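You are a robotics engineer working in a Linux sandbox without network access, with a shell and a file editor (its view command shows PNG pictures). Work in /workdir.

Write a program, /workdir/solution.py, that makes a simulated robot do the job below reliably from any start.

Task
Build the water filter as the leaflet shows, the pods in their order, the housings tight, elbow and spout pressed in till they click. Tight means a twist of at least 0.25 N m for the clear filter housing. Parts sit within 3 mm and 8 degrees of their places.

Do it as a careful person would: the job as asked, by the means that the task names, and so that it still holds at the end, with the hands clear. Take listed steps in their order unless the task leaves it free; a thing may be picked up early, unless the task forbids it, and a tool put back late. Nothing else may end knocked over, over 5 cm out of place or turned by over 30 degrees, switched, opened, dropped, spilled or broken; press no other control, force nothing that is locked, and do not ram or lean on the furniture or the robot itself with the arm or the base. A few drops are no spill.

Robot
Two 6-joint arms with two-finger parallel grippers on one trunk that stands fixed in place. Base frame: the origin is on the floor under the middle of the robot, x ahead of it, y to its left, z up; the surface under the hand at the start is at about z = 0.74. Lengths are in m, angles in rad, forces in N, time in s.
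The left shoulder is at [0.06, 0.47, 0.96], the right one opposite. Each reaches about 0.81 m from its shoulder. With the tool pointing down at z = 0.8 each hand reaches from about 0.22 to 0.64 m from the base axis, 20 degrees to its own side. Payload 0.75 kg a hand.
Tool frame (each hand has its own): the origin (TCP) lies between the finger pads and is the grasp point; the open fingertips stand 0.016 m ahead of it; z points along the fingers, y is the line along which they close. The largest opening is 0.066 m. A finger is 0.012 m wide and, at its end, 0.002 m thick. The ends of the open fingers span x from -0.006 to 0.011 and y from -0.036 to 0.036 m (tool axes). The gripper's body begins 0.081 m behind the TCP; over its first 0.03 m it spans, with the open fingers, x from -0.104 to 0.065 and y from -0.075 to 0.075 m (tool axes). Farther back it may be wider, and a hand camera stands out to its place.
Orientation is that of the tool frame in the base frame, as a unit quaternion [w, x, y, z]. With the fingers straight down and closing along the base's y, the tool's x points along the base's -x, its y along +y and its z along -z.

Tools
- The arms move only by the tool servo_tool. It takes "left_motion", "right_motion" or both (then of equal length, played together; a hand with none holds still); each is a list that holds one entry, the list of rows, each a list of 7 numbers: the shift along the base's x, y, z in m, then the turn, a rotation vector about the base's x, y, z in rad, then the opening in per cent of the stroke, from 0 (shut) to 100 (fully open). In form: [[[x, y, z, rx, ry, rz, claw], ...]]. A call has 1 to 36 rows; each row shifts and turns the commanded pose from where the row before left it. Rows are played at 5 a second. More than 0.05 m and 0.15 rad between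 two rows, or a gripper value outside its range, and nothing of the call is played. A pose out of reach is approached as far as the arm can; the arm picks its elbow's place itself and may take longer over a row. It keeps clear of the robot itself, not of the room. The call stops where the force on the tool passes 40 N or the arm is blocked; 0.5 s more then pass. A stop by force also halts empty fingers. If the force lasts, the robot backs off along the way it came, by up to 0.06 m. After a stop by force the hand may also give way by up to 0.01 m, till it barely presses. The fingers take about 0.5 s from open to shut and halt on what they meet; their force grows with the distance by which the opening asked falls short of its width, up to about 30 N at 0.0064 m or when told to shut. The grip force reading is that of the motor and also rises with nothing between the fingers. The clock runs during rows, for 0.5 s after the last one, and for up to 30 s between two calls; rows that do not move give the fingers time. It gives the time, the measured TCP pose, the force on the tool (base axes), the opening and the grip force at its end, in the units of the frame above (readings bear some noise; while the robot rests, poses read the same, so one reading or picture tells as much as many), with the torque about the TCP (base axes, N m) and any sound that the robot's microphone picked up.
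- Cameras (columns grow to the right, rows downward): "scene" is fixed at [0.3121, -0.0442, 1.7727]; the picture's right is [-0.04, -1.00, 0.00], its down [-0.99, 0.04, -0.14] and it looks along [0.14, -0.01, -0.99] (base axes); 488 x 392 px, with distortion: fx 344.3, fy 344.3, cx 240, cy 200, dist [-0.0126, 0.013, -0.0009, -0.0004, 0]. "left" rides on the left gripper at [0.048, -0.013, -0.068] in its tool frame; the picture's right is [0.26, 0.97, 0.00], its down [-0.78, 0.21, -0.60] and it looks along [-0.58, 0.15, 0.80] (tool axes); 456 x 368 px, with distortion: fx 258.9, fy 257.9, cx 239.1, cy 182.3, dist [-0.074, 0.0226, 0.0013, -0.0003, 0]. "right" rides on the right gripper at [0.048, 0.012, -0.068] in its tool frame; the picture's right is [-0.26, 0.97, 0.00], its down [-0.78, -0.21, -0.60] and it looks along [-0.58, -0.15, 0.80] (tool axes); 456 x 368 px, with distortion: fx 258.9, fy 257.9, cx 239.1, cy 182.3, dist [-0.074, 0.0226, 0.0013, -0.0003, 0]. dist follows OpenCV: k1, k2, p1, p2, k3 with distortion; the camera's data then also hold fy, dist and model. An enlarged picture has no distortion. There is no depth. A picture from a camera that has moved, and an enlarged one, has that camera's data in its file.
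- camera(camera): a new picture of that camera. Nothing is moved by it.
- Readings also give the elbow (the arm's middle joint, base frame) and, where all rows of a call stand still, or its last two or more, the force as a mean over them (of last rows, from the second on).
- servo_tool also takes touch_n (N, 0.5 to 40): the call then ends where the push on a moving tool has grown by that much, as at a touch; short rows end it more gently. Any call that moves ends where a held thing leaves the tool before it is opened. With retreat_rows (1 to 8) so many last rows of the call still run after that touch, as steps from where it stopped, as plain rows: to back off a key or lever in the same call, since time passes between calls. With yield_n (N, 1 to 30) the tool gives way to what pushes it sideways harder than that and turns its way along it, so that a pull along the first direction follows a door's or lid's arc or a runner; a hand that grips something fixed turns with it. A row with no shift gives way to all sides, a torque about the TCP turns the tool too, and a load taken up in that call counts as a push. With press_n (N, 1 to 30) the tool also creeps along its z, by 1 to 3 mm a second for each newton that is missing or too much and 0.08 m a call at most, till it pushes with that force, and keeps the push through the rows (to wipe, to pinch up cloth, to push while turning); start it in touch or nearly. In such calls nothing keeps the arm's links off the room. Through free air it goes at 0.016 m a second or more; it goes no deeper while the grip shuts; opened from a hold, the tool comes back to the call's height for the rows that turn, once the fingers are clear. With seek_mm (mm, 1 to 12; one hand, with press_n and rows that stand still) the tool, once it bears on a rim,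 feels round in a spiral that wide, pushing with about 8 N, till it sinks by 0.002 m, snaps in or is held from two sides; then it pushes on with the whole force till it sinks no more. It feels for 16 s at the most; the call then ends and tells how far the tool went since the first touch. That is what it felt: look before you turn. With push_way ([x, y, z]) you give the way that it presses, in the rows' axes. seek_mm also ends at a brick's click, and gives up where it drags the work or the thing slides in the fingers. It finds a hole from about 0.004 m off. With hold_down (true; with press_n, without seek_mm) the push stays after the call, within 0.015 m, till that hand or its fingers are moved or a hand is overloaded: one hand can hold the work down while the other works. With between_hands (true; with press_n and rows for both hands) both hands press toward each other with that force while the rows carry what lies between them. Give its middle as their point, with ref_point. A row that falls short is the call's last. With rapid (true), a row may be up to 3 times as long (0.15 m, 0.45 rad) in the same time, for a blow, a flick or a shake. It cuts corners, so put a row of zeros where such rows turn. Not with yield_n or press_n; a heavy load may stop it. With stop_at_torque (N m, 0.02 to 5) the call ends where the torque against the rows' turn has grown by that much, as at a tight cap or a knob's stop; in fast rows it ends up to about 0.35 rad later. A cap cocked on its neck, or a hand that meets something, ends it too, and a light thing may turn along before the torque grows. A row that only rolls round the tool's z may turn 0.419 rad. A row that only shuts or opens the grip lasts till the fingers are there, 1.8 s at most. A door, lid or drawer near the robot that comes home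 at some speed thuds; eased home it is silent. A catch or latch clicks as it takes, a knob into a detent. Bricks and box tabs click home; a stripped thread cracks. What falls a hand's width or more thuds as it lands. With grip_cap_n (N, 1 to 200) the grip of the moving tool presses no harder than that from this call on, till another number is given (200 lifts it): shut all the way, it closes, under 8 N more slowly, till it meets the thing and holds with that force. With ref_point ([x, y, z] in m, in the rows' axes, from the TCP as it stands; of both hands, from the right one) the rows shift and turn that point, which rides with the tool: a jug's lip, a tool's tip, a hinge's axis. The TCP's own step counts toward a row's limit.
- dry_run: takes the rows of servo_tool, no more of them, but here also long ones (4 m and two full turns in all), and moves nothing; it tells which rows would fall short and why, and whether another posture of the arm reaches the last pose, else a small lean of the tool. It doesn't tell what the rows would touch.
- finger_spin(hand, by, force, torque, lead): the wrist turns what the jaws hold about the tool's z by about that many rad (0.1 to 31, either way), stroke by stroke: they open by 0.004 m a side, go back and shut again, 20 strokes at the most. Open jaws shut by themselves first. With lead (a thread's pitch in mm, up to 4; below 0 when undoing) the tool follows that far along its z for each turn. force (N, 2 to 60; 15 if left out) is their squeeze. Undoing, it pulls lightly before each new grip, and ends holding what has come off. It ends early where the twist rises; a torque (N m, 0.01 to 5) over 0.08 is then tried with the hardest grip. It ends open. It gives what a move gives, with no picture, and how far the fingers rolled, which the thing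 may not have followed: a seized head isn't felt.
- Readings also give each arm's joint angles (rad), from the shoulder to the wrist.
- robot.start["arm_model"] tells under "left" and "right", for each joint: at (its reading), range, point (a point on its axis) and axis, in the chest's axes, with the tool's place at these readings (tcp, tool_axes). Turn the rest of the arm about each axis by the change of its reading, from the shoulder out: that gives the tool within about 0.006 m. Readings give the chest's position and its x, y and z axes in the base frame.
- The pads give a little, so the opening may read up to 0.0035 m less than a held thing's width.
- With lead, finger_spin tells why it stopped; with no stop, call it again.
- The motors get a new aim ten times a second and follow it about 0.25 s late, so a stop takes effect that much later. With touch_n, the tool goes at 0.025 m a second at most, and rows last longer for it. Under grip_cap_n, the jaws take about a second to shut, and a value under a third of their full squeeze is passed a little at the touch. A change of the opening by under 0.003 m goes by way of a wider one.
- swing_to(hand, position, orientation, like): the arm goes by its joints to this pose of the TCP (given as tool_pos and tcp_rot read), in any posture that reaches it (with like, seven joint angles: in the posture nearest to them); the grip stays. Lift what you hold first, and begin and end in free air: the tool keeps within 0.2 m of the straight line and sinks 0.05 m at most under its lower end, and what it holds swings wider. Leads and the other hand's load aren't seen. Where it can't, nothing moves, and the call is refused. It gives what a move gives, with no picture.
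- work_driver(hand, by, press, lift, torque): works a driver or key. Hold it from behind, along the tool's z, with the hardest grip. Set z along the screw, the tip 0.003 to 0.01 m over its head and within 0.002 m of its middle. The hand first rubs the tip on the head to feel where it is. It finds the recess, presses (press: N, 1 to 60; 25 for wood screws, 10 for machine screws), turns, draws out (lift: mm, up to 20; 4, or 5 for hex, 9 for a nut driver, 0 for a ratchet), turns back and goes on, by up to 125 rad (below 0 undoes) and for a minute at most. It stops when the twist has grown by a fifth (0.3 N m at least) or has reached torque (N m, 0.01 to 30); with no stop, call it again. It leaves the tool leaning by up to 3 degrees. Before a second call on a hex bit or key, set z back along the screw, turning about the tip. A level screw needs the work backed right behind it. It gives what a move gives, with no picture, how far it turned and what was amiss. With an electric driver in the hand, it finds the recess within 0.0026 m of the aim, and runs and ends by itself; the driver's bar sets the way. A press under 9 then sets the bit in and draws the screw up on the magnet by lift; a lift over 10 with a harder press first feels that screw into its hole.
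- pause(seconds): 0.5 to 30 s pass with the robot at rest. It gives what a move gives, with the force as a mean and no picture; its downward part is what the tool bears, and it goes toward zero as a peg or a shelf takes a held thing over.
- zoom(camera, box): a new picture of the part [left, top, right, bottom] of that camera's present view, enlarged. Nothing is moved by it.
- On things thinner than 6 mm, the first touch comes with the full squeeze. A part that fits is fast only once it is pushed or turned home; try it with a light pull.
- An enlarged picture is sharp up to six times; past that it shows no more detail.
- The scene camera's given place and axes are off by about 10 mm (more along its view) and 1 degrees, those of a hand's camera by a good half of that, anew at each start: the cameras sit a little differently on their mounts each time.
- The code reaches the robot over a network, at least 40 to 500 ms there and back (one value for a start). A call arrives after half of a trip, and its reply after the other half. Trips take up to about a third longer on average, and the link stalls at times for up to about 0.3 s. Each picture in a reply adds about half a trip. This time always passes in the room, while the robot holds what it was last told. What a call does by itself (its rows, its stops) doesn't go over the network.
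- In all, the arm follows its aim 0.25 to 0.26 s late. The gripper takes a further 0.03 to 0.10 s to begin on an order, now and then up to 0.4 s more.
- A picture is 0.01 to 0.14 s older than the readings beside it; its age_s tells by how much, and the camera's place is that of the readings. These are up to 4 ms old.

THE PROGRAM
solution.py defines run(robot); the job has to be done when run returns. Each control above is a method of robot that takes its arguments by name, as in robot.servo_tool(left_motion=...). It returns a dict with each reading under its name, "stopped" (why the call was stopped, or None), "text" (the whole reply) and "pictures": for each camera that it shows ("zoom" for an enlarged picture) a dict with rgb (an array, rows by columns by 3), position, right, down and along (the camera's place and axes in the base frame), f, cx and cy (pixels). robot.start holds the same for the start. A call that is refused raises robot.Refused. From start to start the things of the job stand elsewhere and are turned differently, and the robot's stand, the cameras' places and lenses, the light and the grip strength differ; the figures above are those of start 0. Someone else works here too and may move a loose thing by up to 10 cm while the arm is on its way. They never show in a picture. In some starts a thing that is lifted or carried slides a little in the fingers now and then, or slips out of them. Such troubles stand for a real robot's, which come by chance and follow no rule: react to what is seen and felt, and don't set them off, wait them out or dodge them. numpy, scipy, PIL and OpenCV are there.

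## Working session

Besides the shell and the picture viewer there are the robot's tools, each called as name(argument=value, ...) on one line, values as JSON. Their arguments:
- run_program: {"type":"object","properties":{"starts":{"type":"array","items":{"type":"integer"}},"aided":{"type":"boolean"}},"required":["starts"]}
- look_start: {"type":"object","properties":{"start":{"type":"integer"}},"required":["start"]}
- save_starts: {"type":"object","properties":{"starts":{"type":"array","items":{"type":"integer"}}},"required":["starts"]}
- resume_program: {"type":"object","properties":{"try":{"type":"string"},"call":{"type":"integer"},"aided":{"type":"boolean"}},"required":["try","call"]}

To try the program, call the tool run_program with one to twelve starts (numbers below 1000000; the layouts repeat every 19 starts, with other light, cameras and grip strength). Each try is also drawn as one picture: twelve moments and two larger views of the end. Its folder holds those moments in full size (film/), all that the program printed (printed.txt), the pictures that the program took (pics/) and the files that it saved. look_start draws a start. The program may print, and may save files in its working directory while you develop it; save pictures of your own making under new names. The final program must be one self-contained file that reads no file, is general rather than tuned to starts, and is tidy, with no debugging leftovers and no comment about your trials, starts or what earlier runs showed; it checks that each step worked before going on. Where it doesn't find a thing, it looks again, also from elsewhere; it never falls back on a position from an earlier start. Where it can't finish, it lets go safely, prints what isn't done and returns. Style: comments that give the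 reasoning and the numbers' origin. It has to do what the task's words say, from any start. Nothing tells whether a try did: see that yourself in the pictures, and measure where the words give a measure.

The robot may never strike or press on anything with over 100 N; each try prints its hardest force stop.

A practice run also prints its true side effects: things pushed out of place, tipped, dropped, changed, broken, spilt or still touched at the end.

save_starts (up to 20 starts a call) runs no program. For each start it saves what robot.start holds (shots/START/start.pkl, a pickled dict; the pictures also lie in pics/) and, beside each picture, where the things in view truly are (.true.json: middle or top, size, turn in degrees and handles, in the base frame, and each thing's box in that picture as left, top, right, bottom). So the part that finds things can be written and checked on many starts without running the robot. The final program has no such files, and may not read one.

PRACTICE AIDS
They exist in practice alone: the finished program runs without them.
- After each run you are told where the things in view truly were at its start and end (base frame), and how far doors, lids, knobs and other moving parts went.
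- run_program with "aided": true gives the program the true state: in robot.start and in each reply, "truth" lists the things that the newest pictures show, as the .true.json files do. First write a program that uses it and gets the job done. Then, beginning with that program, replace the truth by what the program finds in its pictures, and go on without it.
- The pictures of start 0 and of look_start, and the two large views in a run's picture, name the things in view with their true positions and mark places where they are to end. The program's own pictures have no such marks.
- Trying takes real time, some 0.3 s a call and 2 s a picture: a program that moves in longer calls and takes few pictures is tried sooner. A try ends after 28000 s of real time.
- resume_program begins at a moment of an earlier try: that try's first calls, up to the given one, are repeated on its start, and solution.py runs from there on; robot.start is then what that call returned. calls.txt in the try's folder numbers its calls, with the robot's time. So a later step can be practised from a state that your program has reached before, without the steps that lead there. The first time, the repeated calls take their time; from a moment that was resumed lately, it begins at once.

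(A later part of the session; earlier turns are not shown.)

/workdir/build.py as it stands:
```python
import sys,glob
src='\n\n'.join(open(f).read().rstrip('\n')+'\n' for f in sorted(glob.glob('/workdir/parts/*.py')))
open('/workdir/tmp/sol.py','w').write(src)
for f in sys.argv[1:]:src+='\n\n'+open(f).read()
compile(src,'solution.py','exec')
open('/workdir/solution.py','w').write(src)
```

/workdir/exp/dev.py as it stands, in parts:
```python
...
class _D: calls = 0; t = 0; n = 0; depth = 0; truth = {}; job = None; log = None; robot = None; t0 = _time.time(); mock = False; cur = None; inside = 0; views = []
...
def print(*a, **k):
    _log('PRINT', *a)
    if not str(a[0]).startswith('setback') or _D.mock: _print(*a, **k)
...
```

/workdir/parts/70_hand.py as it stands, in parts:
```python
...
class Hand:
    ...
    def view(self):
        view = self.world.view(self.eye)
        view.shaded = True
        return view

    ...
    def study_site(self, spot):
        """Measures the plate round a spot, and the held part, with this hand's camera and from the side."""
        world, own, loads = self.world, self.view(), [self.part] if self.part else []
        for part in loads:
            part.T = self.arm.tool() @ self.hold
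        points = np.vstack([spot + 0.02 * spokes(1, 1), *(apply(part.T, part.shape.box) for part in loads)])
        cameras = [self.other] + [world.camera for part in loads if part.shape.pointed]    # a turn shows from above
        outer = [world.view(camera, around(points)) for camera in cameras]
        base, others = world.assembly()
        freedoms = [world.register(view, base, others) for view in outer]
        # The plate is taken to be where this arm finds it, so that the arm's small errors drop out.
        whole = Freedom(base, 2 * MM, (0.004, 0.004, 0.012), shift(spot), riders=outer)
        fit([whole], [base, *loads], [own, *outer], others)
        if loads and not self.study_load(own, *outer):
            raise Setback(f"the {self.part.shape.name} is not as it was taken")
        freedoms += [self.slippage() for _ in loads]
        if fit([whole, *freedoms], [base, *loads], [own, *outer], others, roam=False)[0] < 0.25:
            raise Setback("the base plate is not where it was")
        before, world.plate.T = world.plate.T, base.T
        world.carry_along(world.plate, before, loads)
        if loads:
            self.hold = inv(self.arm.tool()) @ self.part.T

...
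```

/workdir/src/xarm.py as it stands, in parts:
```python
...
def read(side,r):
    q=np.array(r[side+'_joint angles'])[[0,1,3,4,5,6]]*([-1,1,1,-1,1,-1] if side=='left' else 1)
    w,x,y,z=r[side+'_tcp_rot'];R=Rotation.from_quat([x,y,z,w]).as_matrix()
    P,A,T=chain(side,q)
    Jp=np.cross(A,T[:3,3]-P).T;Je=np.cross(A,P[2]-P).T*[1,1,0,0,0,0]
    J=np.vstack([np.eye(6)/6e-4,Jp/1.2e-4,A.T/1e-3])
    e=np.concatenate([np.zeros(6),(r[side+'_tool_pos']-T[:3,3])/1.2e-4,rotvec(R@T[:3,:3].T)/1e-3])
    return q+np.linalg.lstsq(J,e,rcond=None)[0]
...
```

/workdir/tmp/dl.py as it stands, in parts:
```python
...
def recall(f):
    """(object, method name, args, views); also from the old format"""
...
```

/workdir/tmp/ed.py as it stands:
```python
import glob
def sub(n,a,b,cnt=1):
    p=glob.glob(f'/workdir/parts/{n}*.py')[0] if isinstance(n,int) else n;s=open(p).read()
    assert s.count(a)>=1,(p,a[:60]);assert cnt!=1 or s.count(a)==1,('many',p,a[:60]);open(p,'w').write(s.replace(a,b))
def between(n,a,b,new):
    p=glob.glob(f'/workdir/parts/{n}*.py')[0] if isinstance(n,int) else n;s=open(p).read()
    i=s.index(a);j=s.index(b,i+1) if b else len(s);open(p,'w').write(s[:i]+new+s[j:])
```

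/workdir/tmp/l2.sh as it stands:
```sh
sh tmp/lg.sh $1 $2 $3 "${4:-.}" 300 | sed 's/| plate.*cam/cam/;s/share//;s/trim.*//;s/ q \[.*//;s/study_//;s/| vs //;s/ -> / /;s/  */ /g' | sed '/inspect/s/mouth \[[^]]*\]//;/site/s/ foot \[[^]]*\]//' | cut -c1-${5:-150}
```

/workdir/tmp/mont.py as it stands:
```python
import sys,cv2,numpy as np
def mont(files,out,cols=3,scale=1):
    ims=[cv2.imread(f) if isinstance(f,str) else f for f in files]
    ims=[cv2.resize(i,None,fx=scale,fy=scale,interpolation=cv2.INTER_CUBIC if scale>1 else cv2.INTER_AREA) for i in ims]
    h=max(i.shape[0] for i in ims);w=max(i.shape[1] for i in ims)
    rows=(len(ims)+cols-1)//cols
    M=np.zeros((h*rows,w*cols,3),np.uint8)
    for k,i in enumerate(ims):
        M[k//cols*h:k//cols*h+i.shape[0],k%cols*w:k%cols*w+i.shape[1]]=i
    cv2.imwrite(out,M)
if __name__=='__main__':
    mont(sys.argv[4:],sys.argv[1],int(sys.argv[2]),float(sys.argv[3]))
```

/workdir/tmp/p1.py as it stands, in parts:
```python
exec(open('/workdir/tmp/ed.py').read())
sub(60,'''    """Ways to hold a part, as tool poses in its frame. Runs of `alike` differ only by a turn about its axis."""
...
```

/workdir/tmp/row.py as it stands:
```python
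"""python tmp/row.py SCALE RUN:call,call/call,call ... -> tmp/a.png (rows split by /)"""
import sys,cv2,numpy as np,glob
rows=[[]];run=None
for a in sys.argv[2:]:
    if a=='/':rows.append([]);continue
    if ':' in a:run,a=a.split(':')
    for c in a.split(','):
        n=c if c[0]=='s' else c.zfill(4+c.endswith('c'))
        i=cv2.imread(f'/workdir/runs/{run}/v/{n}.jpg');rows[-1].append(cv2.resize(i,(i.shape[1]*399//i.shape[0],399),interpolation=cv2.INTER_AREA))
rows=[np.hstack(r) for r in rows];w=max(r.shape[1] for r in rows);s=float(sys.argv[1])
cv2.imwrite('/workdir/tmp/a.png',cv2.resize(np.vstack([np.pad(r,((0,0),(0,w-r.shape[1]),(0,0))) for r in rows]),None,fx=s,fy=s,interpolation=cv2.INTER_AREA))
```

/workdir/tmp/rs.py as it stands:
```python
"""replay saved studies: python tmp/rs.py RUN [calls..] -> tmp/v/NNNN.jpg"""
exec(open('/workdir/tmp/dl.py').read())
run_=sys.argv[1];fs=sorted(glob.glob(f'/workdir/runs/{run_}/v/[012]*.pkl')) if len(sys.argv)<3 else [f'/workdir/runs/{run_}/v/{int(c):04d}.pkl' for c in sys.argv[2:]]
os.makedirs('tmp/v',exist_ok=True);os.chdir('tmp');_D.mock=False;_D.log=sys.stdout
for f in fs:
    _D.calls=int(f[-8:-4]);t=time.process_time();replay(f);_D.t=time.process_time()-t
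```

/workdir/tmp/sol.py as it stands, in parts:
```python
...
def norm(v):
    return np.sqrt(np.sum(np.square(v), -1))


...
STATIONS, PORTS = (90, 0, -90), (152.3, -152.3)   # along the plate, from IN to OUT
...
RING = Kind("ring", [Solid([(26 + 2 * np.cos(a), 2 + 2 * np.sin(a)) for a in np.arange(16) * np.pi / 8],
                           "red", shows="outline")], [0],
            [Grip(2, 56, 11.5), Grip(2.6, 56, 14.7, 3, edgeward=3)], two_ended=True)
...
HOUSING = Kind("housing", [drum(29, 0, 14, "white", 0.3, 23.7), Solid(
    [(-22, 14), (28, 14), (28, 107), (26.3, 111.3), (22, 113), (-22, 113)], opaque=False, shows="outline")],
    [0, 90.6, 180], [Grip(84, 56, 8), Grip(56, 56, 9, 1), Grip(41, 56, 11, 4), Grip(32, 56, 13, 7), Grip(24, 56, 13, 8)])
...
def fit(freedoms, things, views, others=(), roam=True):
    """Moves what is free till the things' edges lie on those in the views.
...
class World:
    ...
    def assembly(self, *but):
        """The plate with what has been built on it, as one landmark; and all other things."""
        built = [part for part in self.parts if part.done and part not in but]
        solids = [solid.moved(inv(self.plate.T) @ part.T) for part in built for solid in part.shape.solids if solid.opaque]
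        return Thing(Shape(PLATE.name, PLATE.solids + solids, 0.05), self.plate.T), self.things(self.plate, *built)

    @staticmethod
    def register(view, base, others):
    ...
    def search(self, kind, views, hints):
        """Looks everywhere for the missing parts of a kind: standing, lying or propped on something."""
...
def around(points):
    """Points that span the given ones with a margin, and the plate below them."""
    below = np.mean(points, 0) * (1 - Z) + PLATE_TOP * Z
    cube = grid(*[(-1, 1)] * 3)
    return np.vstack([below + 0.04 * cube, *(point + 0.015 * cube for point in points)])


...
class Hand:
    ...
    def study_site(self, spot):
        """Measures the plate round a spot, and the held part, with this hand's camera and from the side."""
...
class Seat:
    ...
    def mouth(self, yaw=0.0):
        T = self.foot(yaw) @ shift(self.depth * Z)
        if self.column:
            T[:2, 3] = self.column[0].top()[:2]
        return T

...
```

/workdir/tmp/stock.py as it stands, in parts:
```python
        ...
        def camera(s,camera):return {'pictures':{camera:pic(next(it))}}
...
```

```bash
cd /workdir && cat tmp/lg.sh && sh tmp/l2.sh 030_start45 1130 1300 "study_site|entered|HEARD|inspect|fill" 230
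```

```text
# sh tmp/lg.sh RUN FROM TO [grep] [width]
awk -v a=$2 -v b=$3 '$1+0>=a && $1+0<=b' /workdir/runs/$1/log.txt | grep -E "${4:-.}" | sed -E 's/^ *([0-9]+) +[0-9.]+ +/\1 /; s/ +/ /g; s/\[ /[/g; s/ \]/]/g; s/\([0-9]+c [0-9.]+s\)//; s/ yaw -?0.0//; s/study share //' | cut -c1-${5:-200}
1132 site [0.59 0.47] | elbow d[-0.1 0.5 0.] r4.3 tilt 3.5 cam [-0.6 -0.2 0.7] mouth [1.9 -1.4 -0.6] yaw 0.4 
1132 entered False 
1137 site [0.59 0.55] | elbow d[0.1 -0. 0.2] r0.1 tilt 0.4 cam [-0.8 -0.2 0.8] mouth [1.7 1.2 21.7] yaw 20.1 
1142 site [0.56 0.55] | elbow d[-0. -0. -0.1] r0.2 tilt 0.4 cam [-0.7 -0.3 1.2] mouth [-0.5 -0. 7.1] yaw 19.9 
1146 site [0.56 0.54] | elbow d[-0. 0.1 0.1] r0.2 tilt 0.4 cam [-0.3 -0. 1.1] mouth [0. 0.7 -8.8] yaw 20.1 
1146 entered True 
1154 inspect True [0.58] | elbow d[-0.6 -0.2 -1.3] r1.5 tilt 1.3  foot [0.7 0.6 1.] yaw 20.9 
1159 site [0.52] cam [-1.8 -1.7 1.8] 
1166 site [0.51 0.46] | elbow d[-0.2 -0.3 -0.2] r1.2 tilt 0.9 cam [-1.3 0.1 1.6] mouth [-0.3 -1.1 -15.5] yaw -0.8 
1169 HEARD : snap
1177 inspect True [0.57] | elbow d[-0.2 -0. -0.1] r1.2 tilt 0.9  foot [0.4 -0.2 -0.1] yaw -0.9 
1178 CHECKPOINT fill spout real 5233s cpu 317s mem 390MB
1178 fill spout
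1198 site [0.4 0.72] | spout d[0.6 -1.9 0.5] r0.2 tilt 0.5 cam [0. 3.2 0.5] mouth [0.7 -5.5 14.5] yaw -0.1 
1204 site [0.41 0.71] | spout d[0.1 -0.2 0.1] r0.2 tilt 0.1 cam [1. 1.8 0.2] mouth [0.6 0.1 7.4] yaw -0.1 
1210 site [0.4 0.7] | spout d[0. -0.1 -0.] r0.4 tilt 1.3 cam [1.2 2.3 0.7] mouth [3.7 1.8 1.3] 
1210 entered False 
1215 site [0.44 0.68] | spout d[0.2 0.6 -0.1] r1.3 tilt 1.7 cam [1.1 -0.9 0.5] mouth [1.7 3. 20.4] yaw -39.2 
1219 site [0.46 0.65] | spout d[-0.1 -0.1 0.1] r0.1 tilt 0.4 cam [-0.1 1.1 1.3] mouth [-0.1 -0.6 6.5] yaw -40.8 
1224 site [0.46 0.64] | spout d[0.2 0.3 0.6] r4.0 tilt 3.4 cam [1. -0.6 1.9] mouth [0. 0.6 -9.2] yaw -40.6 
1224 entered True 
1232 inspect True [0.65] | spout d[-0.6 -1.8 -2.4] r3.7 tilt 3.0  foot [0.9 -2.5 1.5] yaw -39.6 
1237 site [0.44] cam [1.8 0.1 1.9] 
1244 site [0.45 0.71] | spout d[0.1 0.3 -0.2] r1.2 tilt 1.3 cam [2.2 0. 1.5] mouth [-0.3 -1.3 -14.2] yaw -0.7 
1247 HEARD : snap
1255 inspect True [0.64] | spout d[0.8 1. -0.5] r1.5 tilt 1.5  foot [1.4 1.6 -0.5] yaw -4.2 
1260 site [0.47] cam [1.7 0.9 2.] 
1262 HEARD : pop
1267 site [0.46 0.73] | spout d[-0.3 -0.5 -1.] r0.2 tilt 0.7 cam [1.4 0.3 1.8] mouth [-0.6 0.2 -16.6] yaw -0.3 
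1269 HEARD : snap
1277 inspect True [0.65] | spout d[0.2 -1.4 -0.6] r0.2 tilt 0.3  foot [0.3 -1.4 -0.6] 
```

```bash
cd /workdir && python tmp/row.py 1.0 030_start45:1204 / 030_start45:1210
```

```text
(no output)
```

View /workdir/tmp/a.png

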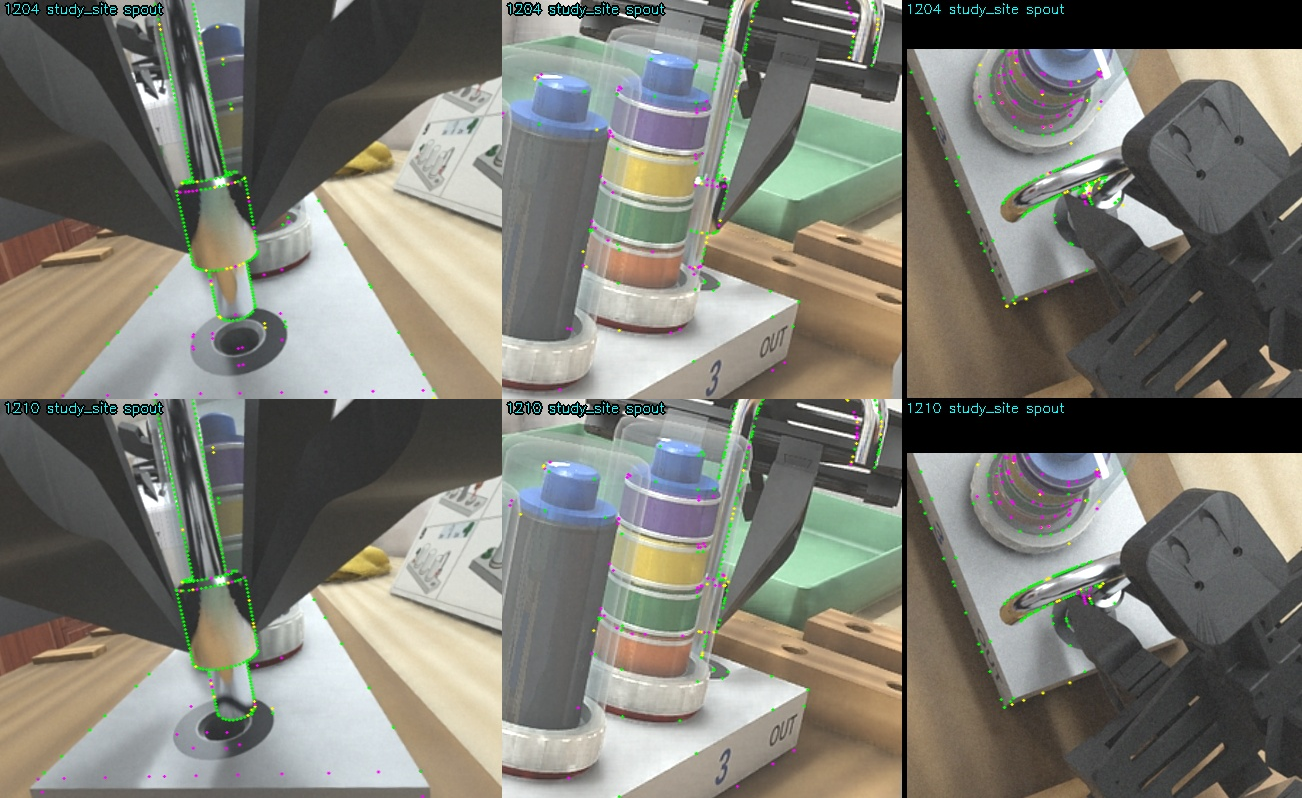

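```bash
cd /workdir && rm -rf tmp/parts_030b && cp -r parts tmp/parts_030b && cat > tmp/e.py <<'EOF'
exec(open('/workdir/tmp/ed.py').read())
sub(50,'''        built = [part for part in self.parts if part.done and part not in but]
''','''        built = [part for part in self.parts if part.done and part not in but]
        if sum(part.shape is HOUSING for part in built) == len(STATIONS):
            # The many faint edges inside the housings would outvote those of the ports.
            built = [part for part in built if part.shape in (RING, HOUSING)]
''')
EOF
python tmp/e.py && python build.py && cat > tmp/fit2.py <<'EOF'
"""replay study_site at the fittings: python tmp/fit2.py RUN..."""
exec(open('/workdir/tmp/dl.py').read())
for run in sys.argv[1:]:
    L=open(f'runs/{run}/log.txt').read().splitlines();on=False
    for i,l in enumerate(L):
        if 'fill elbow' in l:on=True
        m=re.search(r'^ *(\d+).*study_site.*share \[(.*?)\] \| (.*?) d\[(.*?)\].*tilt (\S+).*mouth \[(.*?)\]',l)
        if not m or not on:continue
        c=int(m[1]);old=np.array(m[6].split(),float)
        s,name,a,views=recall(f'runs/{run}/v/{c:04d}.pkl');e=''
        try:s.study_site(*a)
        except Setback as x:e='FAIL'
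        new=(s.part.T-_D.cur.mouth())[:3,3]*1e3
        print(run[9:],c,m[3][:3],m[2],old,'->',np.round(_D.shares,2).tolist(),new,e,L[i+1].split()[4] if 'entered' in L[i+1] else '','***'*int(norm(new-old)>1.3),flush=True)
EOF
python tmp/fit2.py 030_start45 030_start40 030_start42 2>&1 | sed 's/  */ /g'
```

```text
45 1121 elb 0.59 0.53 [-0.2 -0.8 13.2] -> [0.65, 0.54] [ 0.1 -0.8 13.2] 
45 1126 elb 0.58 0.54 [-0.8 0.6 6.5] -> [0.63, 0.54] [-0.6 0.7 6.5] 
45 1132 elb 0.59 0.47 [ 1.9 -1.4 -0.6] -> [0.65, 0.48] [ 2.2 -1.4 -0.5] False 
45 1137 elb 0.59 0.55 [ 1.7 1.2 21.7] -> [0.64, 0.56] [ 1.8 1.2 21.7] 
45 1142 elb 0.56 0.55 [-0.5 -0. 7.1] -> [0.63, 0.54] [-0.4 -0.1 7.1] 
45 1146 elb 0.56 0.54 [ 0. 0.7 -8.8] -> [0.6, 0.54] [ 0.1 0.6 -8.9] True 
45 1166 elb 0.51 0.46 [ -0.3 -1.1 -15.5] -> [0.6, 0.46] [ -0.4 -1.4 -15.6] 
45 1198 spo 0.4 0.72 [ 0.7 -5.5 14.5] -> [0.57, 0.71] [ 0.7 -5.8 14.5] 
45 1204 spo 0.41 0.71 [0.6 0.1 7.4] -> [0.57, 0.71] [ 0.6 -0.3 7.3] 
45 1210 spo 0.4 0.7 [3.7 1.8 1.3] -> [0.69, 0.72] [3.3 5.6 1.6] False ***
45 1215 spo 0.44 0.68 [ 1.7 3. 20.4] -> [0.66, 0.68] [ 1.9 3.3 20.2] 
45 1219 spo 0.46 0.65 [-0.1 -0.6 6.5] -> [0.7, 0.67] [ 0.1 -0.5 6.4] 
45 1224 spo 0.46 0.64 [ 0. 0.6 -9.2] -> [0.68, 0.64] [ 0.2 0.5 -9.5] True 
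45 1244 spo 0.45 0.71 [ -0.3 -1.3 -14.2] -> [0.66, 0.71] [ -0.2 -0.7 -14.2] 
45 1267 spo 0.46 0.73 [ -0.6 0.2 -16.6] -> [0.69, 0.72] [ 0.1 1.3 -16.7] ***
40 1100 elb 0.55 0.4 [-1.5 1.5 11.9] -> [0.65, 0.39] [-1.5 1.4 11.9] 
40 1104 elb 0.58 0.46 [-0.4 1.1 7.7] -> [0.64, 0.47] [-0.2 1.3 7.7] 
40 1108 elb 0.58 0.48 [-1.1 0.8 6.6] -> [0.67, 0.46] [-1. 0.5 6.5] 
40 1112 elb 0.58 0.5 [-0.3 -0.6 7.2] -> [0.65, 0.49] [-0.1 -0.7 7.1] 
40 1116 elb 0.56 0.49 [ 0.6 -0. -9.1] -> [0.65, 0.48] [ 0.7 0.3 -9.2] True 
40 1164 spo 0.49 0.71 [ 0.9 -1.8 14.4] -> [0.66, 0.71] [ 1.3 -1.6 14.4] 
40 1171 spo 0.51 0.69 [1.5 0.2 9.3] -> [0.67, 0.69] [1.5 0.2 9.5] 
40 1175 spo 0.5 0.71 [ 0.1 -0.3 7.8] -> [0.7, 0.7] [ 0.1 -0.4 7.8] 
40 1179 spo 0.49 0.71 [-0.5 -0.7 -8.4] -> [0.67, 0.7] [-0.5 -0.7 -8.3] True 
42 1138 elb 0.64 0.63 [-3.2 -0.6 11.2] -> [0.66, 0.55] [-2.7 -0.3 11.3] 
42 1144 elb 0.68 0.63 [ 1.6 -0.7 5.5] -> [0.64, 0.51] [ 1.9 -0.2 5.7] 
42 1148 elb 0.68 0.62 [ 0.5 0.5 10.4] -> [0.64, 0.5] [ 0.7 0.8 10.7] 
42 1154 elb 0.66 0.63 [ -0.5 0.6 -15.9] -> [0.61, 0.54] [ -0.2 0.6 -15.5] True 
42 1204 spo 0.5 0.6 [ 1.8 -2.1 16.4] -> [0.7, 0.71] [ 1.6 -0.7 16.3] ***
42 1209 spo 0.5 0.64 [-0.3 0.6 7.2] -> [0.71, 0.71] [-0.8 1.3 7.1] 
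42 1215 spo 0.44 0.68 [ 0.4 -0.8 -15.2] -> [0.62, 0.68] [ 0.2 -0.5 -15.3] True 
```

```bash
cd /workdir && python tmp/rs.py 030_start45 1198 1204 | cut -c1-220 && python -c "
import cv2,numpy as np
cv2.imwrite('tmp/a.png',np.vstack([cv2.imread('tmp/v/%s.jpg'%c) for c in (1198,1204)]))"
```

```text
1198    0.0 study_site  share [0.57 0.71] | spout d[ 0.5 -1.4  0.3] r0.4 tilt 1.1 | plate [ 0.1  1.6 -0.9  0.5] cam [-0.   3.8  0.5] | vs mouth [ 0.7 -5.8 14.5] foot [ 0.7 -5.8 32.5] yaw 0.6 
1204    1.7 study_site  share [0.57 0.71] | spout d[-0.   0.1 -0. ] r0.1 tilt 0.4 | plate [ 0.1  0.1 -0.3 -1.1] cam [0.9 2.4 0.1] | vs mouth [ 0.6 -0.3  7.3] foot [ 0.6 -0.3 25.3] yaw 0.1 
```

View /workdir/tmp/a.png

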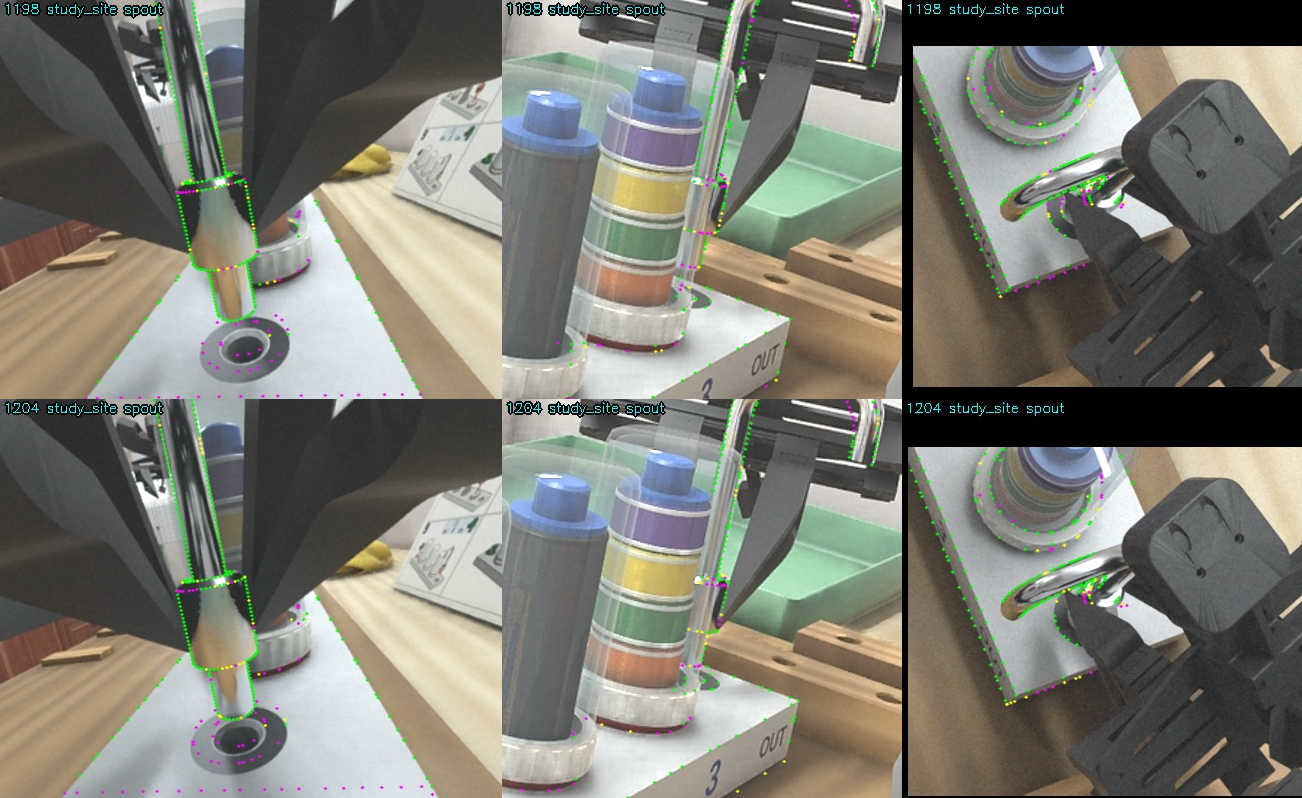

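```bash
cd /workdir && cat > tmp/e.py <<'EOF'
exec(open('/workdir/tmp/ed.py').read())
sub(70,'''        cameras = [self.other] + [world.camera for part in loads if part.shape.pointed]    # a turn shows from above
        outer = [world.view(camera, around(points)) for camera in cameras]
''','''        # A fitting's turn shows from above, and it leaves its port in plain sight of this hand's camera.
        fitting = any(part.shape.pointed for part in loads)
        outer = [world.view(camera, around(points)) for camera in [self.other] + [world.camera] * fitting]
''')
sub(70,'''        fit([whole], [base, *loads], [own, *outer], others)
''','''        fit([whole], [base, *loads], [own] if fitting else [own, *outer], others)
''')
EOF
grep -q "fitting = any" parts/70_hand.py || python tmp/e.py; python build.py && (python tmp/fit2.py 030_start45 030_start40 030_start42 030_start43 > tmp/o1.txt 2>&1 & python tmp/fit2.py 030_start44 030_start46 030_start47 030_start48 > tmp/o2.txt 2>&1; wait; cat tmp/o1.txt tmp/o2.txt | sed 's/  */ /g')
```

```text
45 1121 elb 0.59 0.53 [-0.2 -0.8 13.2] -> [0.65, 0.54] [ 0.1 -0.7 13.2] 
45 1126 elb 0.58 0.54 [-0.8 0.6 6.5] -> [0.63, 0.54] [-0.6 0.7 6.5] 
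45 1132 elb 0.59 0.47 [ 1.9 -1.4 -0.6] -> [0.65, 0.48] [ 2.2 -1.4 -0.5] False 
45 1137 elb 0.59 0.55 [ 1.7 1.2 21.7] -> [0.65, 0.55] [ 1.7 1.2 21.7] 
45 1142 elb 0.56 0.55 [-0.5 -0. 7.1] -> [0.63, 0.55] [-0.4 -0.1 7.1] 
45 1146 elb 0.56 0.54 [ 0. 0.7 -8.8] -> [0.6, 0.54] [ 0.1 0.5 -8.8] True 
45 1166 elb 0.51 0.46 [ -0.3 -1.1 -15.5] -> [0.6, 0.46] [ -0.4 -1.5 -15.6] 
45 1198 spo 0.4 0.72 [ 0.7 -5.5 14.5] -> [0.65, 0.71] [ 0.3 -1.5 14.9] ***
45 1204 spo 0.41 0.71 [0.6 0.1 7.4] -> [0.67, 0.73] [0.2 3.5 7.6] ***
45 1210 spo 0.4 0.7 [3.7 1.8 1.3] -> [0.68, 0.73] [3.3 5.5 1.6] False ***
45 1215 spo 0.44 0.68 [ 1.7 3. 20.4] -> [0.64, 0.68] [ 1.9 3.4 20.2] 
45 1219 spo 0.46 0.65 [-0.1 -0.6 6.5] -> [0.7, 0.66] [ 0.1 -0.5 6.4] 
45 1224 spo 0.46 0.64 [ 0. 0.6 -9.2] -> [0.68, 0.63] [ 0.2 0.7 -9.5] True 
45 1244 spo 0.45 0.71 [ -0.3 -1.3 -14.2] -> [0.67, 0.71] [ -0.2 -0.8 -14.2] 
45 1267 spo 0.46 0.73 [ -0.6 0.2 -16.6] -> [0.69, 0.72] [ 0. 1.2 -16.7] 
40 1100 elb 0.55 0.4 [-1.5 1.5 11.9] -> [0.66, 0.39] [-1.5 1. 11.9] 
40 1104 elb 0.58 0.46 [-0.4 1.1 7.7] -> [0.64, 0.46] [-0.3 1.4 7.7] 
40 1108 elb 0.58 0.48 [-1.1 0.8 6.6] -> [0.66, 0.45] [-0.9 0.3 6.5] 
40 1112 elb 0.58 0.5 [-0.3 -0.6 7.2] -> [0.65, 0.48] [-0.1 -0.7 7.1] 
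40 1116 elb 0.56 0.49 [ 0.6 -0. -9.1] -> [0.63, 0.47] [ 0.9 -0. -9.1] True 
40 1164 spo 0.49 0.71 [ 0.9 -1.8 14.4] -> [0.66, 0.7] [ 1.3 -1.8 14.5] 
40 1171 spo 0.51 0.69 [1.5 0.2 9.3] -> [0.67, 0.69] [1.8 0. 9.6] 
40 1175 spo 0.5 0.71 [ 0.1 -0.3 7.8] -> [0.69, 0.7] [ 0.5 -0.4 7.9] 
40 1179 spo 0.49 0.71 [-0.5 -0.7 -8.4] -> [0.67, 0.71] [-0.1 -0.7 -8.4] True 
42 1138 elb 0.64 0.63 [-3.2 -0.6 11.2] -> [0.65, 0.53] [-2.7 -0.4 11.3] 
42 1144 elb 0.68 0.63 [ 1.6 -0.7 5.5] -> [0.63, 0.51] [ 1.9 -0.3 5.7] 
42 1148 elb 0.68 0.62 [ 0.5 0.5 10.4] -> [0.61, 0.5] [ 0.6 0.9 10.7] 
42 1154 elb 0.66 0.63 [ -0.5 0.6 -15.9] -> [0.6, 0.54] [ -0.2 0.7 -15.5] True 
42 1204 spo 0.5 0.6 [ 1.8 -2.1 16.4] -> [0.7, 0.72] [ 1.5 -0.9 16.3] 
42 1209 spo 0.5 0.64 [-0.3 0.6 7.2] -> [0.71, 0.7] [-0.8 1.3 7.1] 
42 1215 spo 0.44 0.68 [ 0.4 -0.8 -15.2] -> [0.62, 0.7] [ -0.2 -0.4 -15.4] True 
43 1107 elb 0.58 0.49 [-0.1 -0.2 10.6] -> [0.63, 0.48] [ 0.1 0.1 10.6] 
43 1111 elb 0.57 0.5 [ 1.1 -0. 8.3] -> [0.62, 0.47] [1.3 0.1 8.1] 
43 1115 elb 0.58 0.49 [-0.4 -0.2 6. ] -> [0.62, 0.47] [-0.1 -0.5 5.9] 
43 1119 elb 0.56 0.49 [-0.3 0.3 -8.1] -> [0.63, 0.48] [-0.2 0.2 -8.1] True 
43 1140 elb 0.56 0.43 [ 0. 0.7 -14.6] -> [0.63, 0.41] [ 0.2 0.9 -14.7] 
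43 1178 spo 0.49 0.58 [-0.7 -3.2 15.2] -> [0.67, 0.66] [-0.6 -2.4 15.2] 
43 1183 spo 0.51 0.61 [0. 0.4 5.7] -> [0.69, 0.68] [0.2 0.7 5.6] 
43 1189 spo 0.48 0.58 [ 0. 1.2 -11. ] -> [0.68, 0.67] [ -0.5 -0.8 -11.1] True ***
43 1210 spo 0.47 0.7 [ 0. -0.5 -14.6] -> [0.67, 0.68] [ -0.4 -0.2 -14.8] 
44 1070 elb 0.53 0.54 [-0.6 0.6 12.4] -> [0.64, 0.53] [ 0.4 0.3 12.4] 
44 1075 elb 0.54 0.55 [0.1 0.4 5.2] -> [0.62, 0.53] [0.7 0. 5.1] 
44 1081 elb 0.54 0.54 [ 1. -0.9 -0.7] -> [0.64, 0.5] [ 1.3 -0.9 -0.8] False 
44 1086 elb 0.56 0.55 [ 2.8 1.6 23.5] -> [0.64, 0.53] [ 3.5 1.2 23.5] 
44 1092 elb 0.51 0.52 [0.7 0.6 6.9] -> [0.59, 0.52] [0.9 0.4 6.8] 
44 1098 elb 0.5 0.55 [ -0.9 1.1 -13.1] -> [0.57, 0.55] [ -0.6 1. -13.2] True 
44 1118 elb 0.49 0.49 [ -0.9 -0.1 -13.7] -> [0.56, 0.49] [ -0.5 -0.4 -13.9] 
44 1150 spo 0.45 0.63 [-1.1 -4.8 12.6] -> [0.64, 0.63] [-1.4 -2.7 12.3] ***
44 1156 spo 0.45 0.67 [-1.1 2.4 6.3] -> [0.68, 0.68] [-1.1 2.6 6.3] 
44 1160 spo 0.44 0.68 [-0.3 -0.5 6.5] -> [0.65, 0.67] [-0.1 -0.4 6.6] 
44 1164 spo 0.39 0.68 [ 0. 0.2 -8.8] -> [0.63, 0.67] [ 0.3 -0.1 -8.7] True 
46 1157 elb 0.66 0.52 [ 0.2 0.1 12.4] -> [0.72, 0.51] [ 0.6 0.2 12.4] 
46 1162 elb 0.66 0.52 [0.1 1. 5.5] -> [0.7, 0.52] [0.3 0.7 5.4] 
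46 1167 elb 0.67 0.51 [ 0.8 0.7 -8.6] -> [0.7, 0.51] [ 0.9 0.6 -8.5] True 
46 1210 spo 0.49 0.67 [-0.5 -1.3 17.3] -> [0.68, 0.68] [-0.5 -0.9 17.4] 
46 1214 spo 0.49 0.71 [-0.1 -0.5 6.3] -> [0.74, 0.75] [ 0.1 -0.9 6.4] 
46 1218 spo 0.52 0.67 [-0.4 -0. -9.5] -> [0.76, 0.72] [-0.1 -0.9 -9.4] True 
46 1238 spo 0.49 0.75 [ 0.5 -0.1 -14.4] -> [0.7, 0.74] [ 0.5 -0.2 -14.4] 
47 1068 elb 0.62 0.62 [-1.1 -2.6 13.5] -> [0.65, 0.52] [-0.3 -0.9 14.4] ***
47 1073 elb 0.6 0.61 [-0.5 0.2 6.1] -> [0.62, 0.55] [0. 4.7 7.4] ***
47 1079 elb 0.53 0.4 [ 0.1 -6.8 -6.4] -> [0.61, 0.49] [-0.2 -2.6 -3.2] False ***
47 1084 elb 0.59 0.48 [-0.1 3.1 24. ] -> [0.63, 0.61] [ 2.8 8.2 25.6] ***
47 1090 elb 0.59 0.56 [1.3 1.3 6.1] -> [0.61, 0.53] [2.1 1.6 7.1] ***
47 1097 elb 0.58 0.58 [0.5 1.6 7.4] -> [0.62, 0.54] [2. 2.3 8.3] ***
47 1103 elb 0.56 0.58 [1.2 1.2 8.8] -> [0.62, 0.55] [2.2 0.9 9.4] 
47 1109 elb 0.59 0.59 [0.5 1.1 7.9] -> [0.62, 0.56] [1.3 0.9 8.4] 
47 1113 elb 0.58 0.61 [-1.7 0.4 -8.9] -> [0.6, 0.57] [-1.1 0.4 -8.3] True 
47 1136 elb 0.55 0.53 [ 0.1 0.3 -15. ] -> [0.6, 0.49] [ 0.1 0.3 -14.9] 
47 1174 spo 0.46 0.67 [ 0.1 -1.2 13.7] -> [0.69, 0.67] [ 0.3 -1.4 13.9] 
47 1179 spo 0.48 0.68 [-0.1 -1.1 7.5] -> [0.68, 0.68] [ 0.1 -1.2 7.6] 
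47 1183 spo 0.48 0.69 [ 0.1 -0.1 -9.6] -> [0.69, 0.69] [ 0.5 -0.5 -9.5] True 
48 1093 elb 0.64 0.56 [-2.8 -3.5 20.1] -> [0.67, 0.54] [-2.6 -3.5 20.2] 
48 1098 elb 0.64 0.55 [-1.2 -0. 5.9] -> [0.69, 0.56] [-1. 0.1 6.1] 
48 1102 elb 0.65 0.55 [ 0.7 -0.7 7.2] -> [0.67, 0.55] [ 1.2 -0.5 7.5] 
48 1108 elb 0.62 0.53 [ -1. -1.6 -13.4] -> [0.68, 0.54] [ -0.6 -2.1 -13.3] True 
48 1132 elb 0.57 0.49 [ -0.9 0.2 -12.9] -> [0.63, 0.49] [ -0.7 0.2 -13. ] 
48 1161 spo 0.49 0.75 [ 0.3 0.1 15.6] -> [0.73, 0.74] [ 0.2 0.1 15.6] 
48 1166 spo 0.49 0.74 [ 0.4 -0.5 8.1] -> [0.73, 0.73] [ 0.5 -0.6 8.1] 
48 1172 spo 0.52 0.72 [ 0.1 0.3 -12.8] -> [0.77, 0.74] [ 0.2 -0.1 -12.8] True 
```

```bash
cd /workdir && python tmp/rs.py 030_start47 1073 1079 1097 | cut -c1-220 && python -c "
import cv2,numpy as np
cv2.imwrite('tmp/a.png',np.vstack([cv2.imread('tmp/v/%s.jpg'%c) for c in (1073,1079,1097)]))"
```

```text
1073    0.0 study_site  share [0.62 0.55] | elbow d[0.1 1.2 0.9] r6.2 tilt 6.3 | plate [-0.6 -0.  -0.1 -5.1] cam [ 1.4  0.7 -0.8] | vs mouth [0.  4.7 7.4] foot [ 0.1  4.7 25.4] yaw 2.3 
1079    1.0 study_site  share [0.61 0.49] | elbow d[0.1 0.9 0.4] r6.9 tilt 6.1 | plate [-0.4  0.1 -0.2 -3.8] cam [ 1.3  0.4 -0.7] | vs mouth [-0.2 -2.6 -3.2] foot [-0.2 -2.6 14.8] yaw 0.8 
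1097    1.0 study_site  share [0.62 0.54] | elbow d[0.6 0.9 1.1] r4.8 tilt 4.5 | plate [-0.2 -0.  -0.  -3. ] cam [ 3.2  0.3 -0.6] | vs mouth [2.  2.3 8.3] foot [ 2.1  2.4 26.3] yaw -17.8 
```

View /workdir/tmp/a.png

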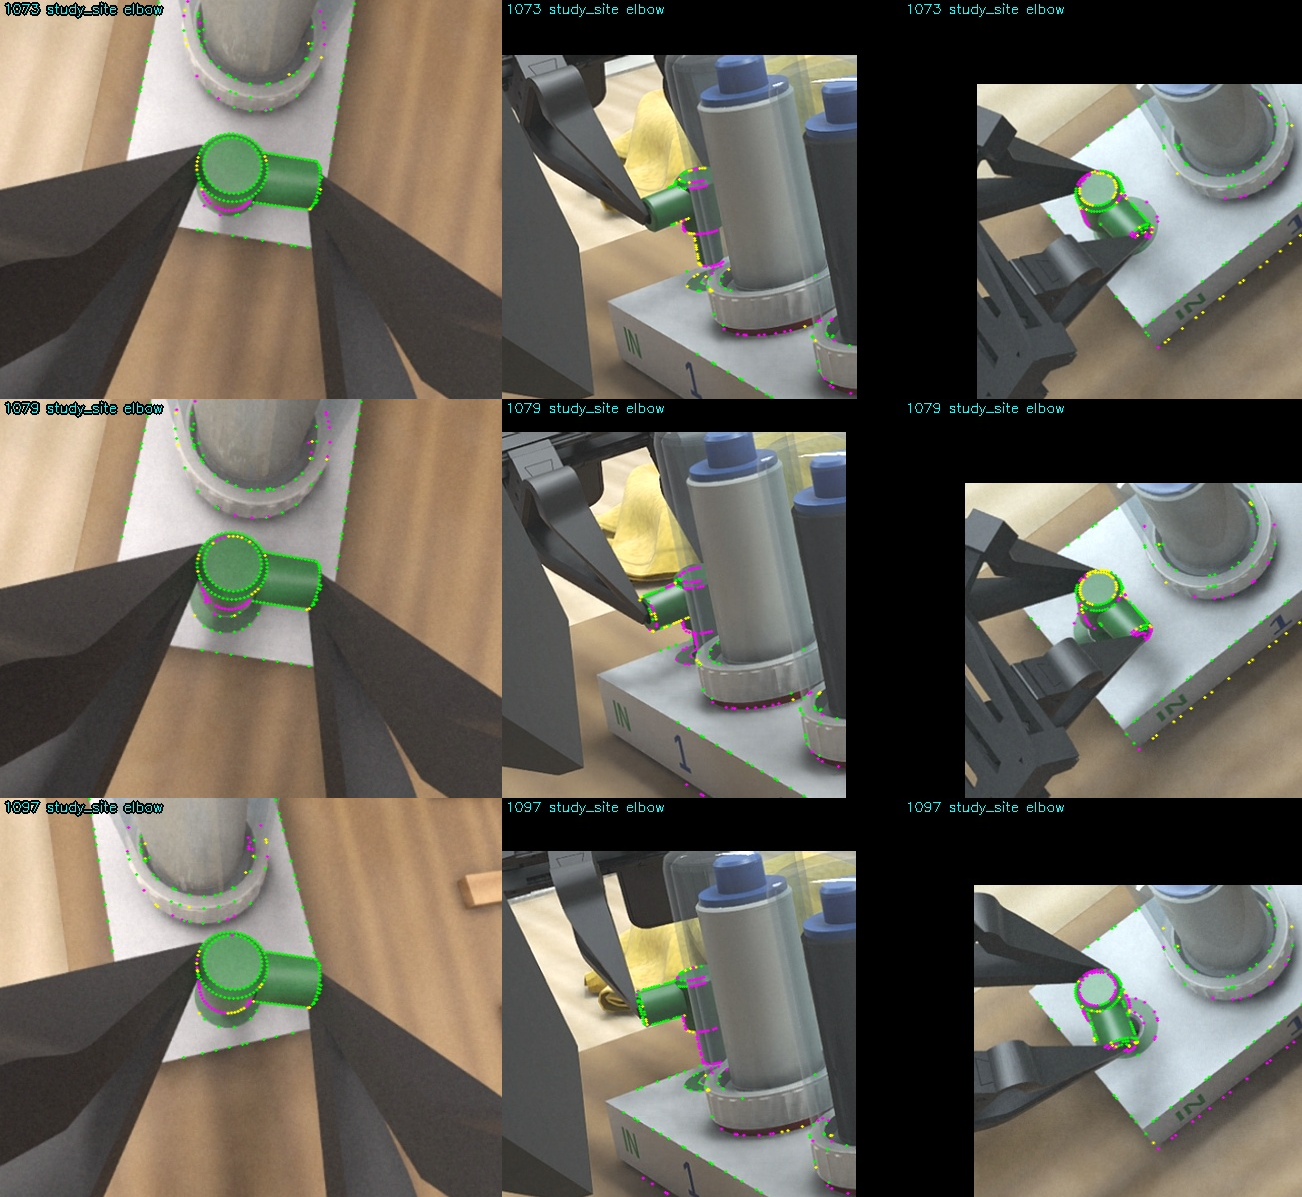

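```bash
cd /workdir && diff tmp/parts_030/70_hand.py parts/70_hand.py; cp tmp/sol.py tmp/sol_new.py; python - <<'EOF'
import glob
open('/workdir/tmp/sol.py','w').write('\n\n'.join(open(f).read() for f in sorted(glob.glob('/workdir/tmp/parts_030/*.py'))))
EOF
python tmp/fit2.py 030_start47 030_start42 | grep elb | sed 's/  */ /g'; python build.py; sh tmp/l2.sh 030_start47 1040 1115 "plan|study|entered|advance|travel" 260
```

```text
83,84c83,84
<         """How the held part may have moved: along the pads, and about the line between them."""
<         return Freedom(self.part, (slide, 0.6 * MM, slide), (0.02, swing, 0.02), self.arm.tool() @ shift(PADS))
---
>         """How the held part may have moved: mostly along the pads, and about the line between them."""
>         return Freedom(self.part, (slide, 0.6 * MM, slide), (swing / 3, swing, swing / 3), self.arm.tool() @ shift(PADS))
86c86
<     def study_load(self, view):
---
>     def study_load(self, *views):
93c93
<         seen = best_fit(part, [view], self.world.things(), guesses) > 0.35
---
>         seen = best_fit(part, views, self.world.things(), guesses) > 0.35
102,103c102,103
<         if loads and not self.study_load(own):
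<             raise Setback(f"the {self.part.shape.name} is not as it was taken")
---
>         for part in loads:
>             part.T = self.arm.tool() @ self.hold
105,106c105,107
<         cameras = [self.other] + [world.camera for part in loads if part.shape.pointed]    # a turn shows from above
<         outer = [world.view(camera, around(points)) for camera in cameras]
---
>         # A fitting's turn shows from above, and it leaves its port in plain sight of this hand's camera.
>         fitting = any(part.shape.pointed for part in loads)
>         outer = [world.view(camera, around(points)) for camera in [self.other] + [world.camera] * fitting]
108c109
<         freedoms = [world.register(view, base, others) for view in outer] + [self.slippage() for _ in loads]
---
>         freedoms = [world.register(view, base, others) for view in outer]
111c112,115
<         fit([whole], [base, *loads], [own, *outer], others)
---
>         fit([whole], [base, *loads], [own] if fitting else [own, *outer], others)
>         if loads and not self.study_load(own, *outer):
>             raise Setback(f"the {self.part.shape.name} is not as it was taken")
>         freedoms += [self.slippage() for _ in loads]
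256a261,262
>             if part.shape is TUBE and (arm.tool() @ self.hold - seat.foot())[2, 3] > 5 * MM:
>                 return False    # let go now, it would topple
47 1068 elb 0.62 0.62 [-1.1 -2.6 13.5] -> [0.63, 0.61] [-1.1 -2.5 13.5] 
47 1073 elb 0.6 0.61 [-0.5 0.2 6.1] -> [0.62, 0.61] [-0.5 0.1 6.1] 
47 1079 elb 0.53 0.4 [ 0.1 -6.8 -6.4] -> [0.54, 0.4] [-0.2 -6.1 -6.4] False 
47 1084 elb 0.59 0.48 [-0.1 3.1 24. ] -> [0.57, 0.49] [ 0.3 3.6 24.5] 
47 1090 elb 0.59 0.56 [1.3 1.3 6.1] -> [0.58, 0.56] [1.2 1.2 6.1] 
47 1097 elb 0.58 0.58 [0.5 1.6 7.4] -> [0.58, 0.58] [0.6 1.7 7.4] 
47 1103 elb 0.56 0.58 [1.2 1.2 8.8] -> [0.57, 0.58] [1.2 1.2 8.8] 
47 1109 elb 0.59 0.59 [0.5 1.1 7.9] -> [0.59, 0.59] [0.5 1.1 7.9] 
47 1113 elb 0.58 0.61 [-1.7 0.4 -8.9] -> [0.57, 0.61] [-1.6 0.3 -8.9] True 
47 1136 elb 0.55 0.53 [ 0.1 0.3 -15. ] -> [0.55, 0.53] [ 0.2 0.3 -15. ] 
42 1138 elb 0.64 0.63 [-3.2 -0.6 11.2] -> [0.64, 0.63] [-3.1 -0.5 11.3] 
42 1144 elb 0.68 0.63 [ 1.6 -0.7 5.5] -> [0.67, 0.62] [ 1.6 -0.4 5.5] 
42 1148 elb 0.68 0.62 [ 0.5 0.5 10.4] -> [0.67, 0.62] [ 0.5 0.6 10.4] 
42 1154 elb 0.66 0.63 [ -0.5 0.6 -15.9] -> [0.65, 0.62] [ -0.5 0.7 -15.8] True 
1055 plan left c8.8 [elbow@[343. -170. 763.] t92 c3.0 hd-90 tl42 q[-1. 1.1 0.9 -0.7 0.6 1.]] [elbow@[531. 118. 788.] t0 c5.7 hd-91 tl50 q[-0.3 0.9 1.3 -1.2 1. -1.2]] True 
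1056 travel off [-3.3 -1. -3.5] 0.7deg
1060 advance off [-1.1 -0.1 -0.3] 0.2deg F [-7. 11.2 3.4] 
1063 load True [0.52] | elbow d[-1.5 -1.9 0.9] r11.0 tilt 79.9 
1065 travel off [-0.3 -2.2 -0.] 0.4deg
1068 site [0.62 0.62] | elbow d[-0.1 0.1 -0.4] r0.8 tilt 0.8 cam [-1.3 0.8 -0.2] mouth [-1.1 -2.6 13.5] yaw 0.8 
1073 site [0.6 0.61] | elbow d[-0.1 0. -0.] r0.4 tilt 0.5 cam [-1.2 0.7 0.] mouth [-0.5 0.2 6.1] 
1075 advance off [1.5 -1.8 7.] 1.3deg F [-2.3 1.9 10.6] 
1079 site [0.53 0.4] | elbow d[-0.1 -0.2 -1.9] r1.4 tilt 0.8 cam [-0.1 2.8 0.4] mouth [0.1 -6.8 -6.4] yaw -0.7 
1079 entered False 
1081 travel off [-0.2 -0.2 0.4] 0.3deg
1084 site [0.59 0.48] | elbow d[0.4 0.7 2.2] r3.2 tilt 3.3 cam [1. -0.2 -0.7] mouth [-0.1 3.1 24.] yaw -19.4 
1090 site [0.59 0.56] | elbow d[0.1 0.4 -0.2] r2.3 tilt 2.5 cam [-0.9 -1.8 0.5] mouth [1.3 1.3 6.1] yaw -18.5 
1097 site [0.58 0.58] | elbow d[0.2 0.6 0.4] r3.0 tilt 2.7 cam [0.1 -0.4 0.2] mouth [0.5 1.6 7.4] yaw -19.1 
1103 site [0.56 0.58] | elbow d[0.3 0.4 0.4] r2.4 tilt 2.4 cam [-0.5 -1.2 0.4] mouth [1.2 1.2 8.8] yaw -18.9 
1109 site [0.59 0.59] | elbow d[0.1 0.1 -0.] r0.8 tilt 0.8 cam [0. -0.9 -0.] mouth [0.5 1.1 7.9] yaw -19.7 
1110 advance off [-1.3 0.3 0.5] 0.3deg F [-13.7 3.4 2.2] 
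1113 site [0.58 0.61] | elbow d[0. -0. 0.1] r0.8 tilt 1.2 cam [0.2 -1.2 0.5] mouth [-1.7 0.4 -8.9] yaw -19.5 
1113 entered True 
1114 advance off [-1.1 0.5 -0.3] 0.2deg F [-14.5 5.3 2.1] 
```

```bash
cd /workdir && cat > tmp/old.sh <<'EOF'
python - <<E
import glob
open('/workdir/tmp/sol.py','w').write('\n\n'.join(open(f).read() for f in sorted(glob.glob('/workdir/tmp/parts_$1/*.py'))))
E
EOF
sh tmp/old.sh 030; python tmp/rs.py 030_start42 1148 | cut -c1-220; python tmp/rs.py 030_start47 1073 | cut -c1-220; cp tmp/v/1148.jpg tmp/v/a.jpg; cp tmp/v/1073.jpg tmp/v/b.jpg;  sh tmp/old.sh 030b; python tmp/rs.py 030_start42 1148 | cut -c1-220;python tmp/rs.py 030_start47 1073 | cut -c1-220; python build.py;  python tmp/rs.py 030_start42 1148 | cut -c1-220; python -c "
import cv2,numpy as np
cv2.imwrite('tmp/a.png',np.vstack([cv2.imread('tmp/v/%s.jpg'%c) for c in ('a',1148,'b')]))"
```

```text
1148    0.0 study_site  share [0.67 0.62] | elbow d[0.  0.1 0.1] r0.5 tilt 0.4 | plate [ 0.3  0.  -0.4  0.2] cam [-1.3 -3.4  0.5] | vs mouth [ 0.5  0.6 10.4] foot [ 0.6  0.6 28.4] yaw 0.1 
1073    0.0 study_site  share [0.62 0.61] | elbow d[-0.1 -0.  -0.1] r0.5 tilt 0.6 | plate [-0.3 -0.1  0.  -1.8] cam [-2.1 -0.9  0.4] | vs mouth [-0.5  0.1  6.1] foot [-0.4  0.1 24.1] yaw 0.0 
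1148    0.0 study_site  share [0.67 0.62] | elbow d[0.  0.1 0. ] r0.6 tilt 0.5 | plate [ 0.3  0.  -0.4  0.1] cam [-1.3 -3.4  0.5] | vs mouth [ 0.5  0.6 10.4] foot [ 0.6  0.6 28.4] yaw 0.1 
1073    0.0 study_site  share [0.62 0.62] | elbow d[-0.   0.2  0.1] r1.0 tilt 1.1 | plate [-0.3 -0.   0.  -1.9] cam [-2.1 -0.9  0.4] | vs mouth [-0.3  1.   6.2] foot [-0.3  1.  24.2] yaw 0.5 
1148    0.0 study_site  share [0.61 0.5 ] | elbow d[0.1 0.2 0.2] r0.9 tilt 0.8 | plate [ 0.2 -0.  -0.5 -0.8] cam [ 2.1 -1.5 -0.2] | vs mouth [ 0.6  0.9 10.7] foot [ 0.7  0.9 28.7] yaw 0.5 
```

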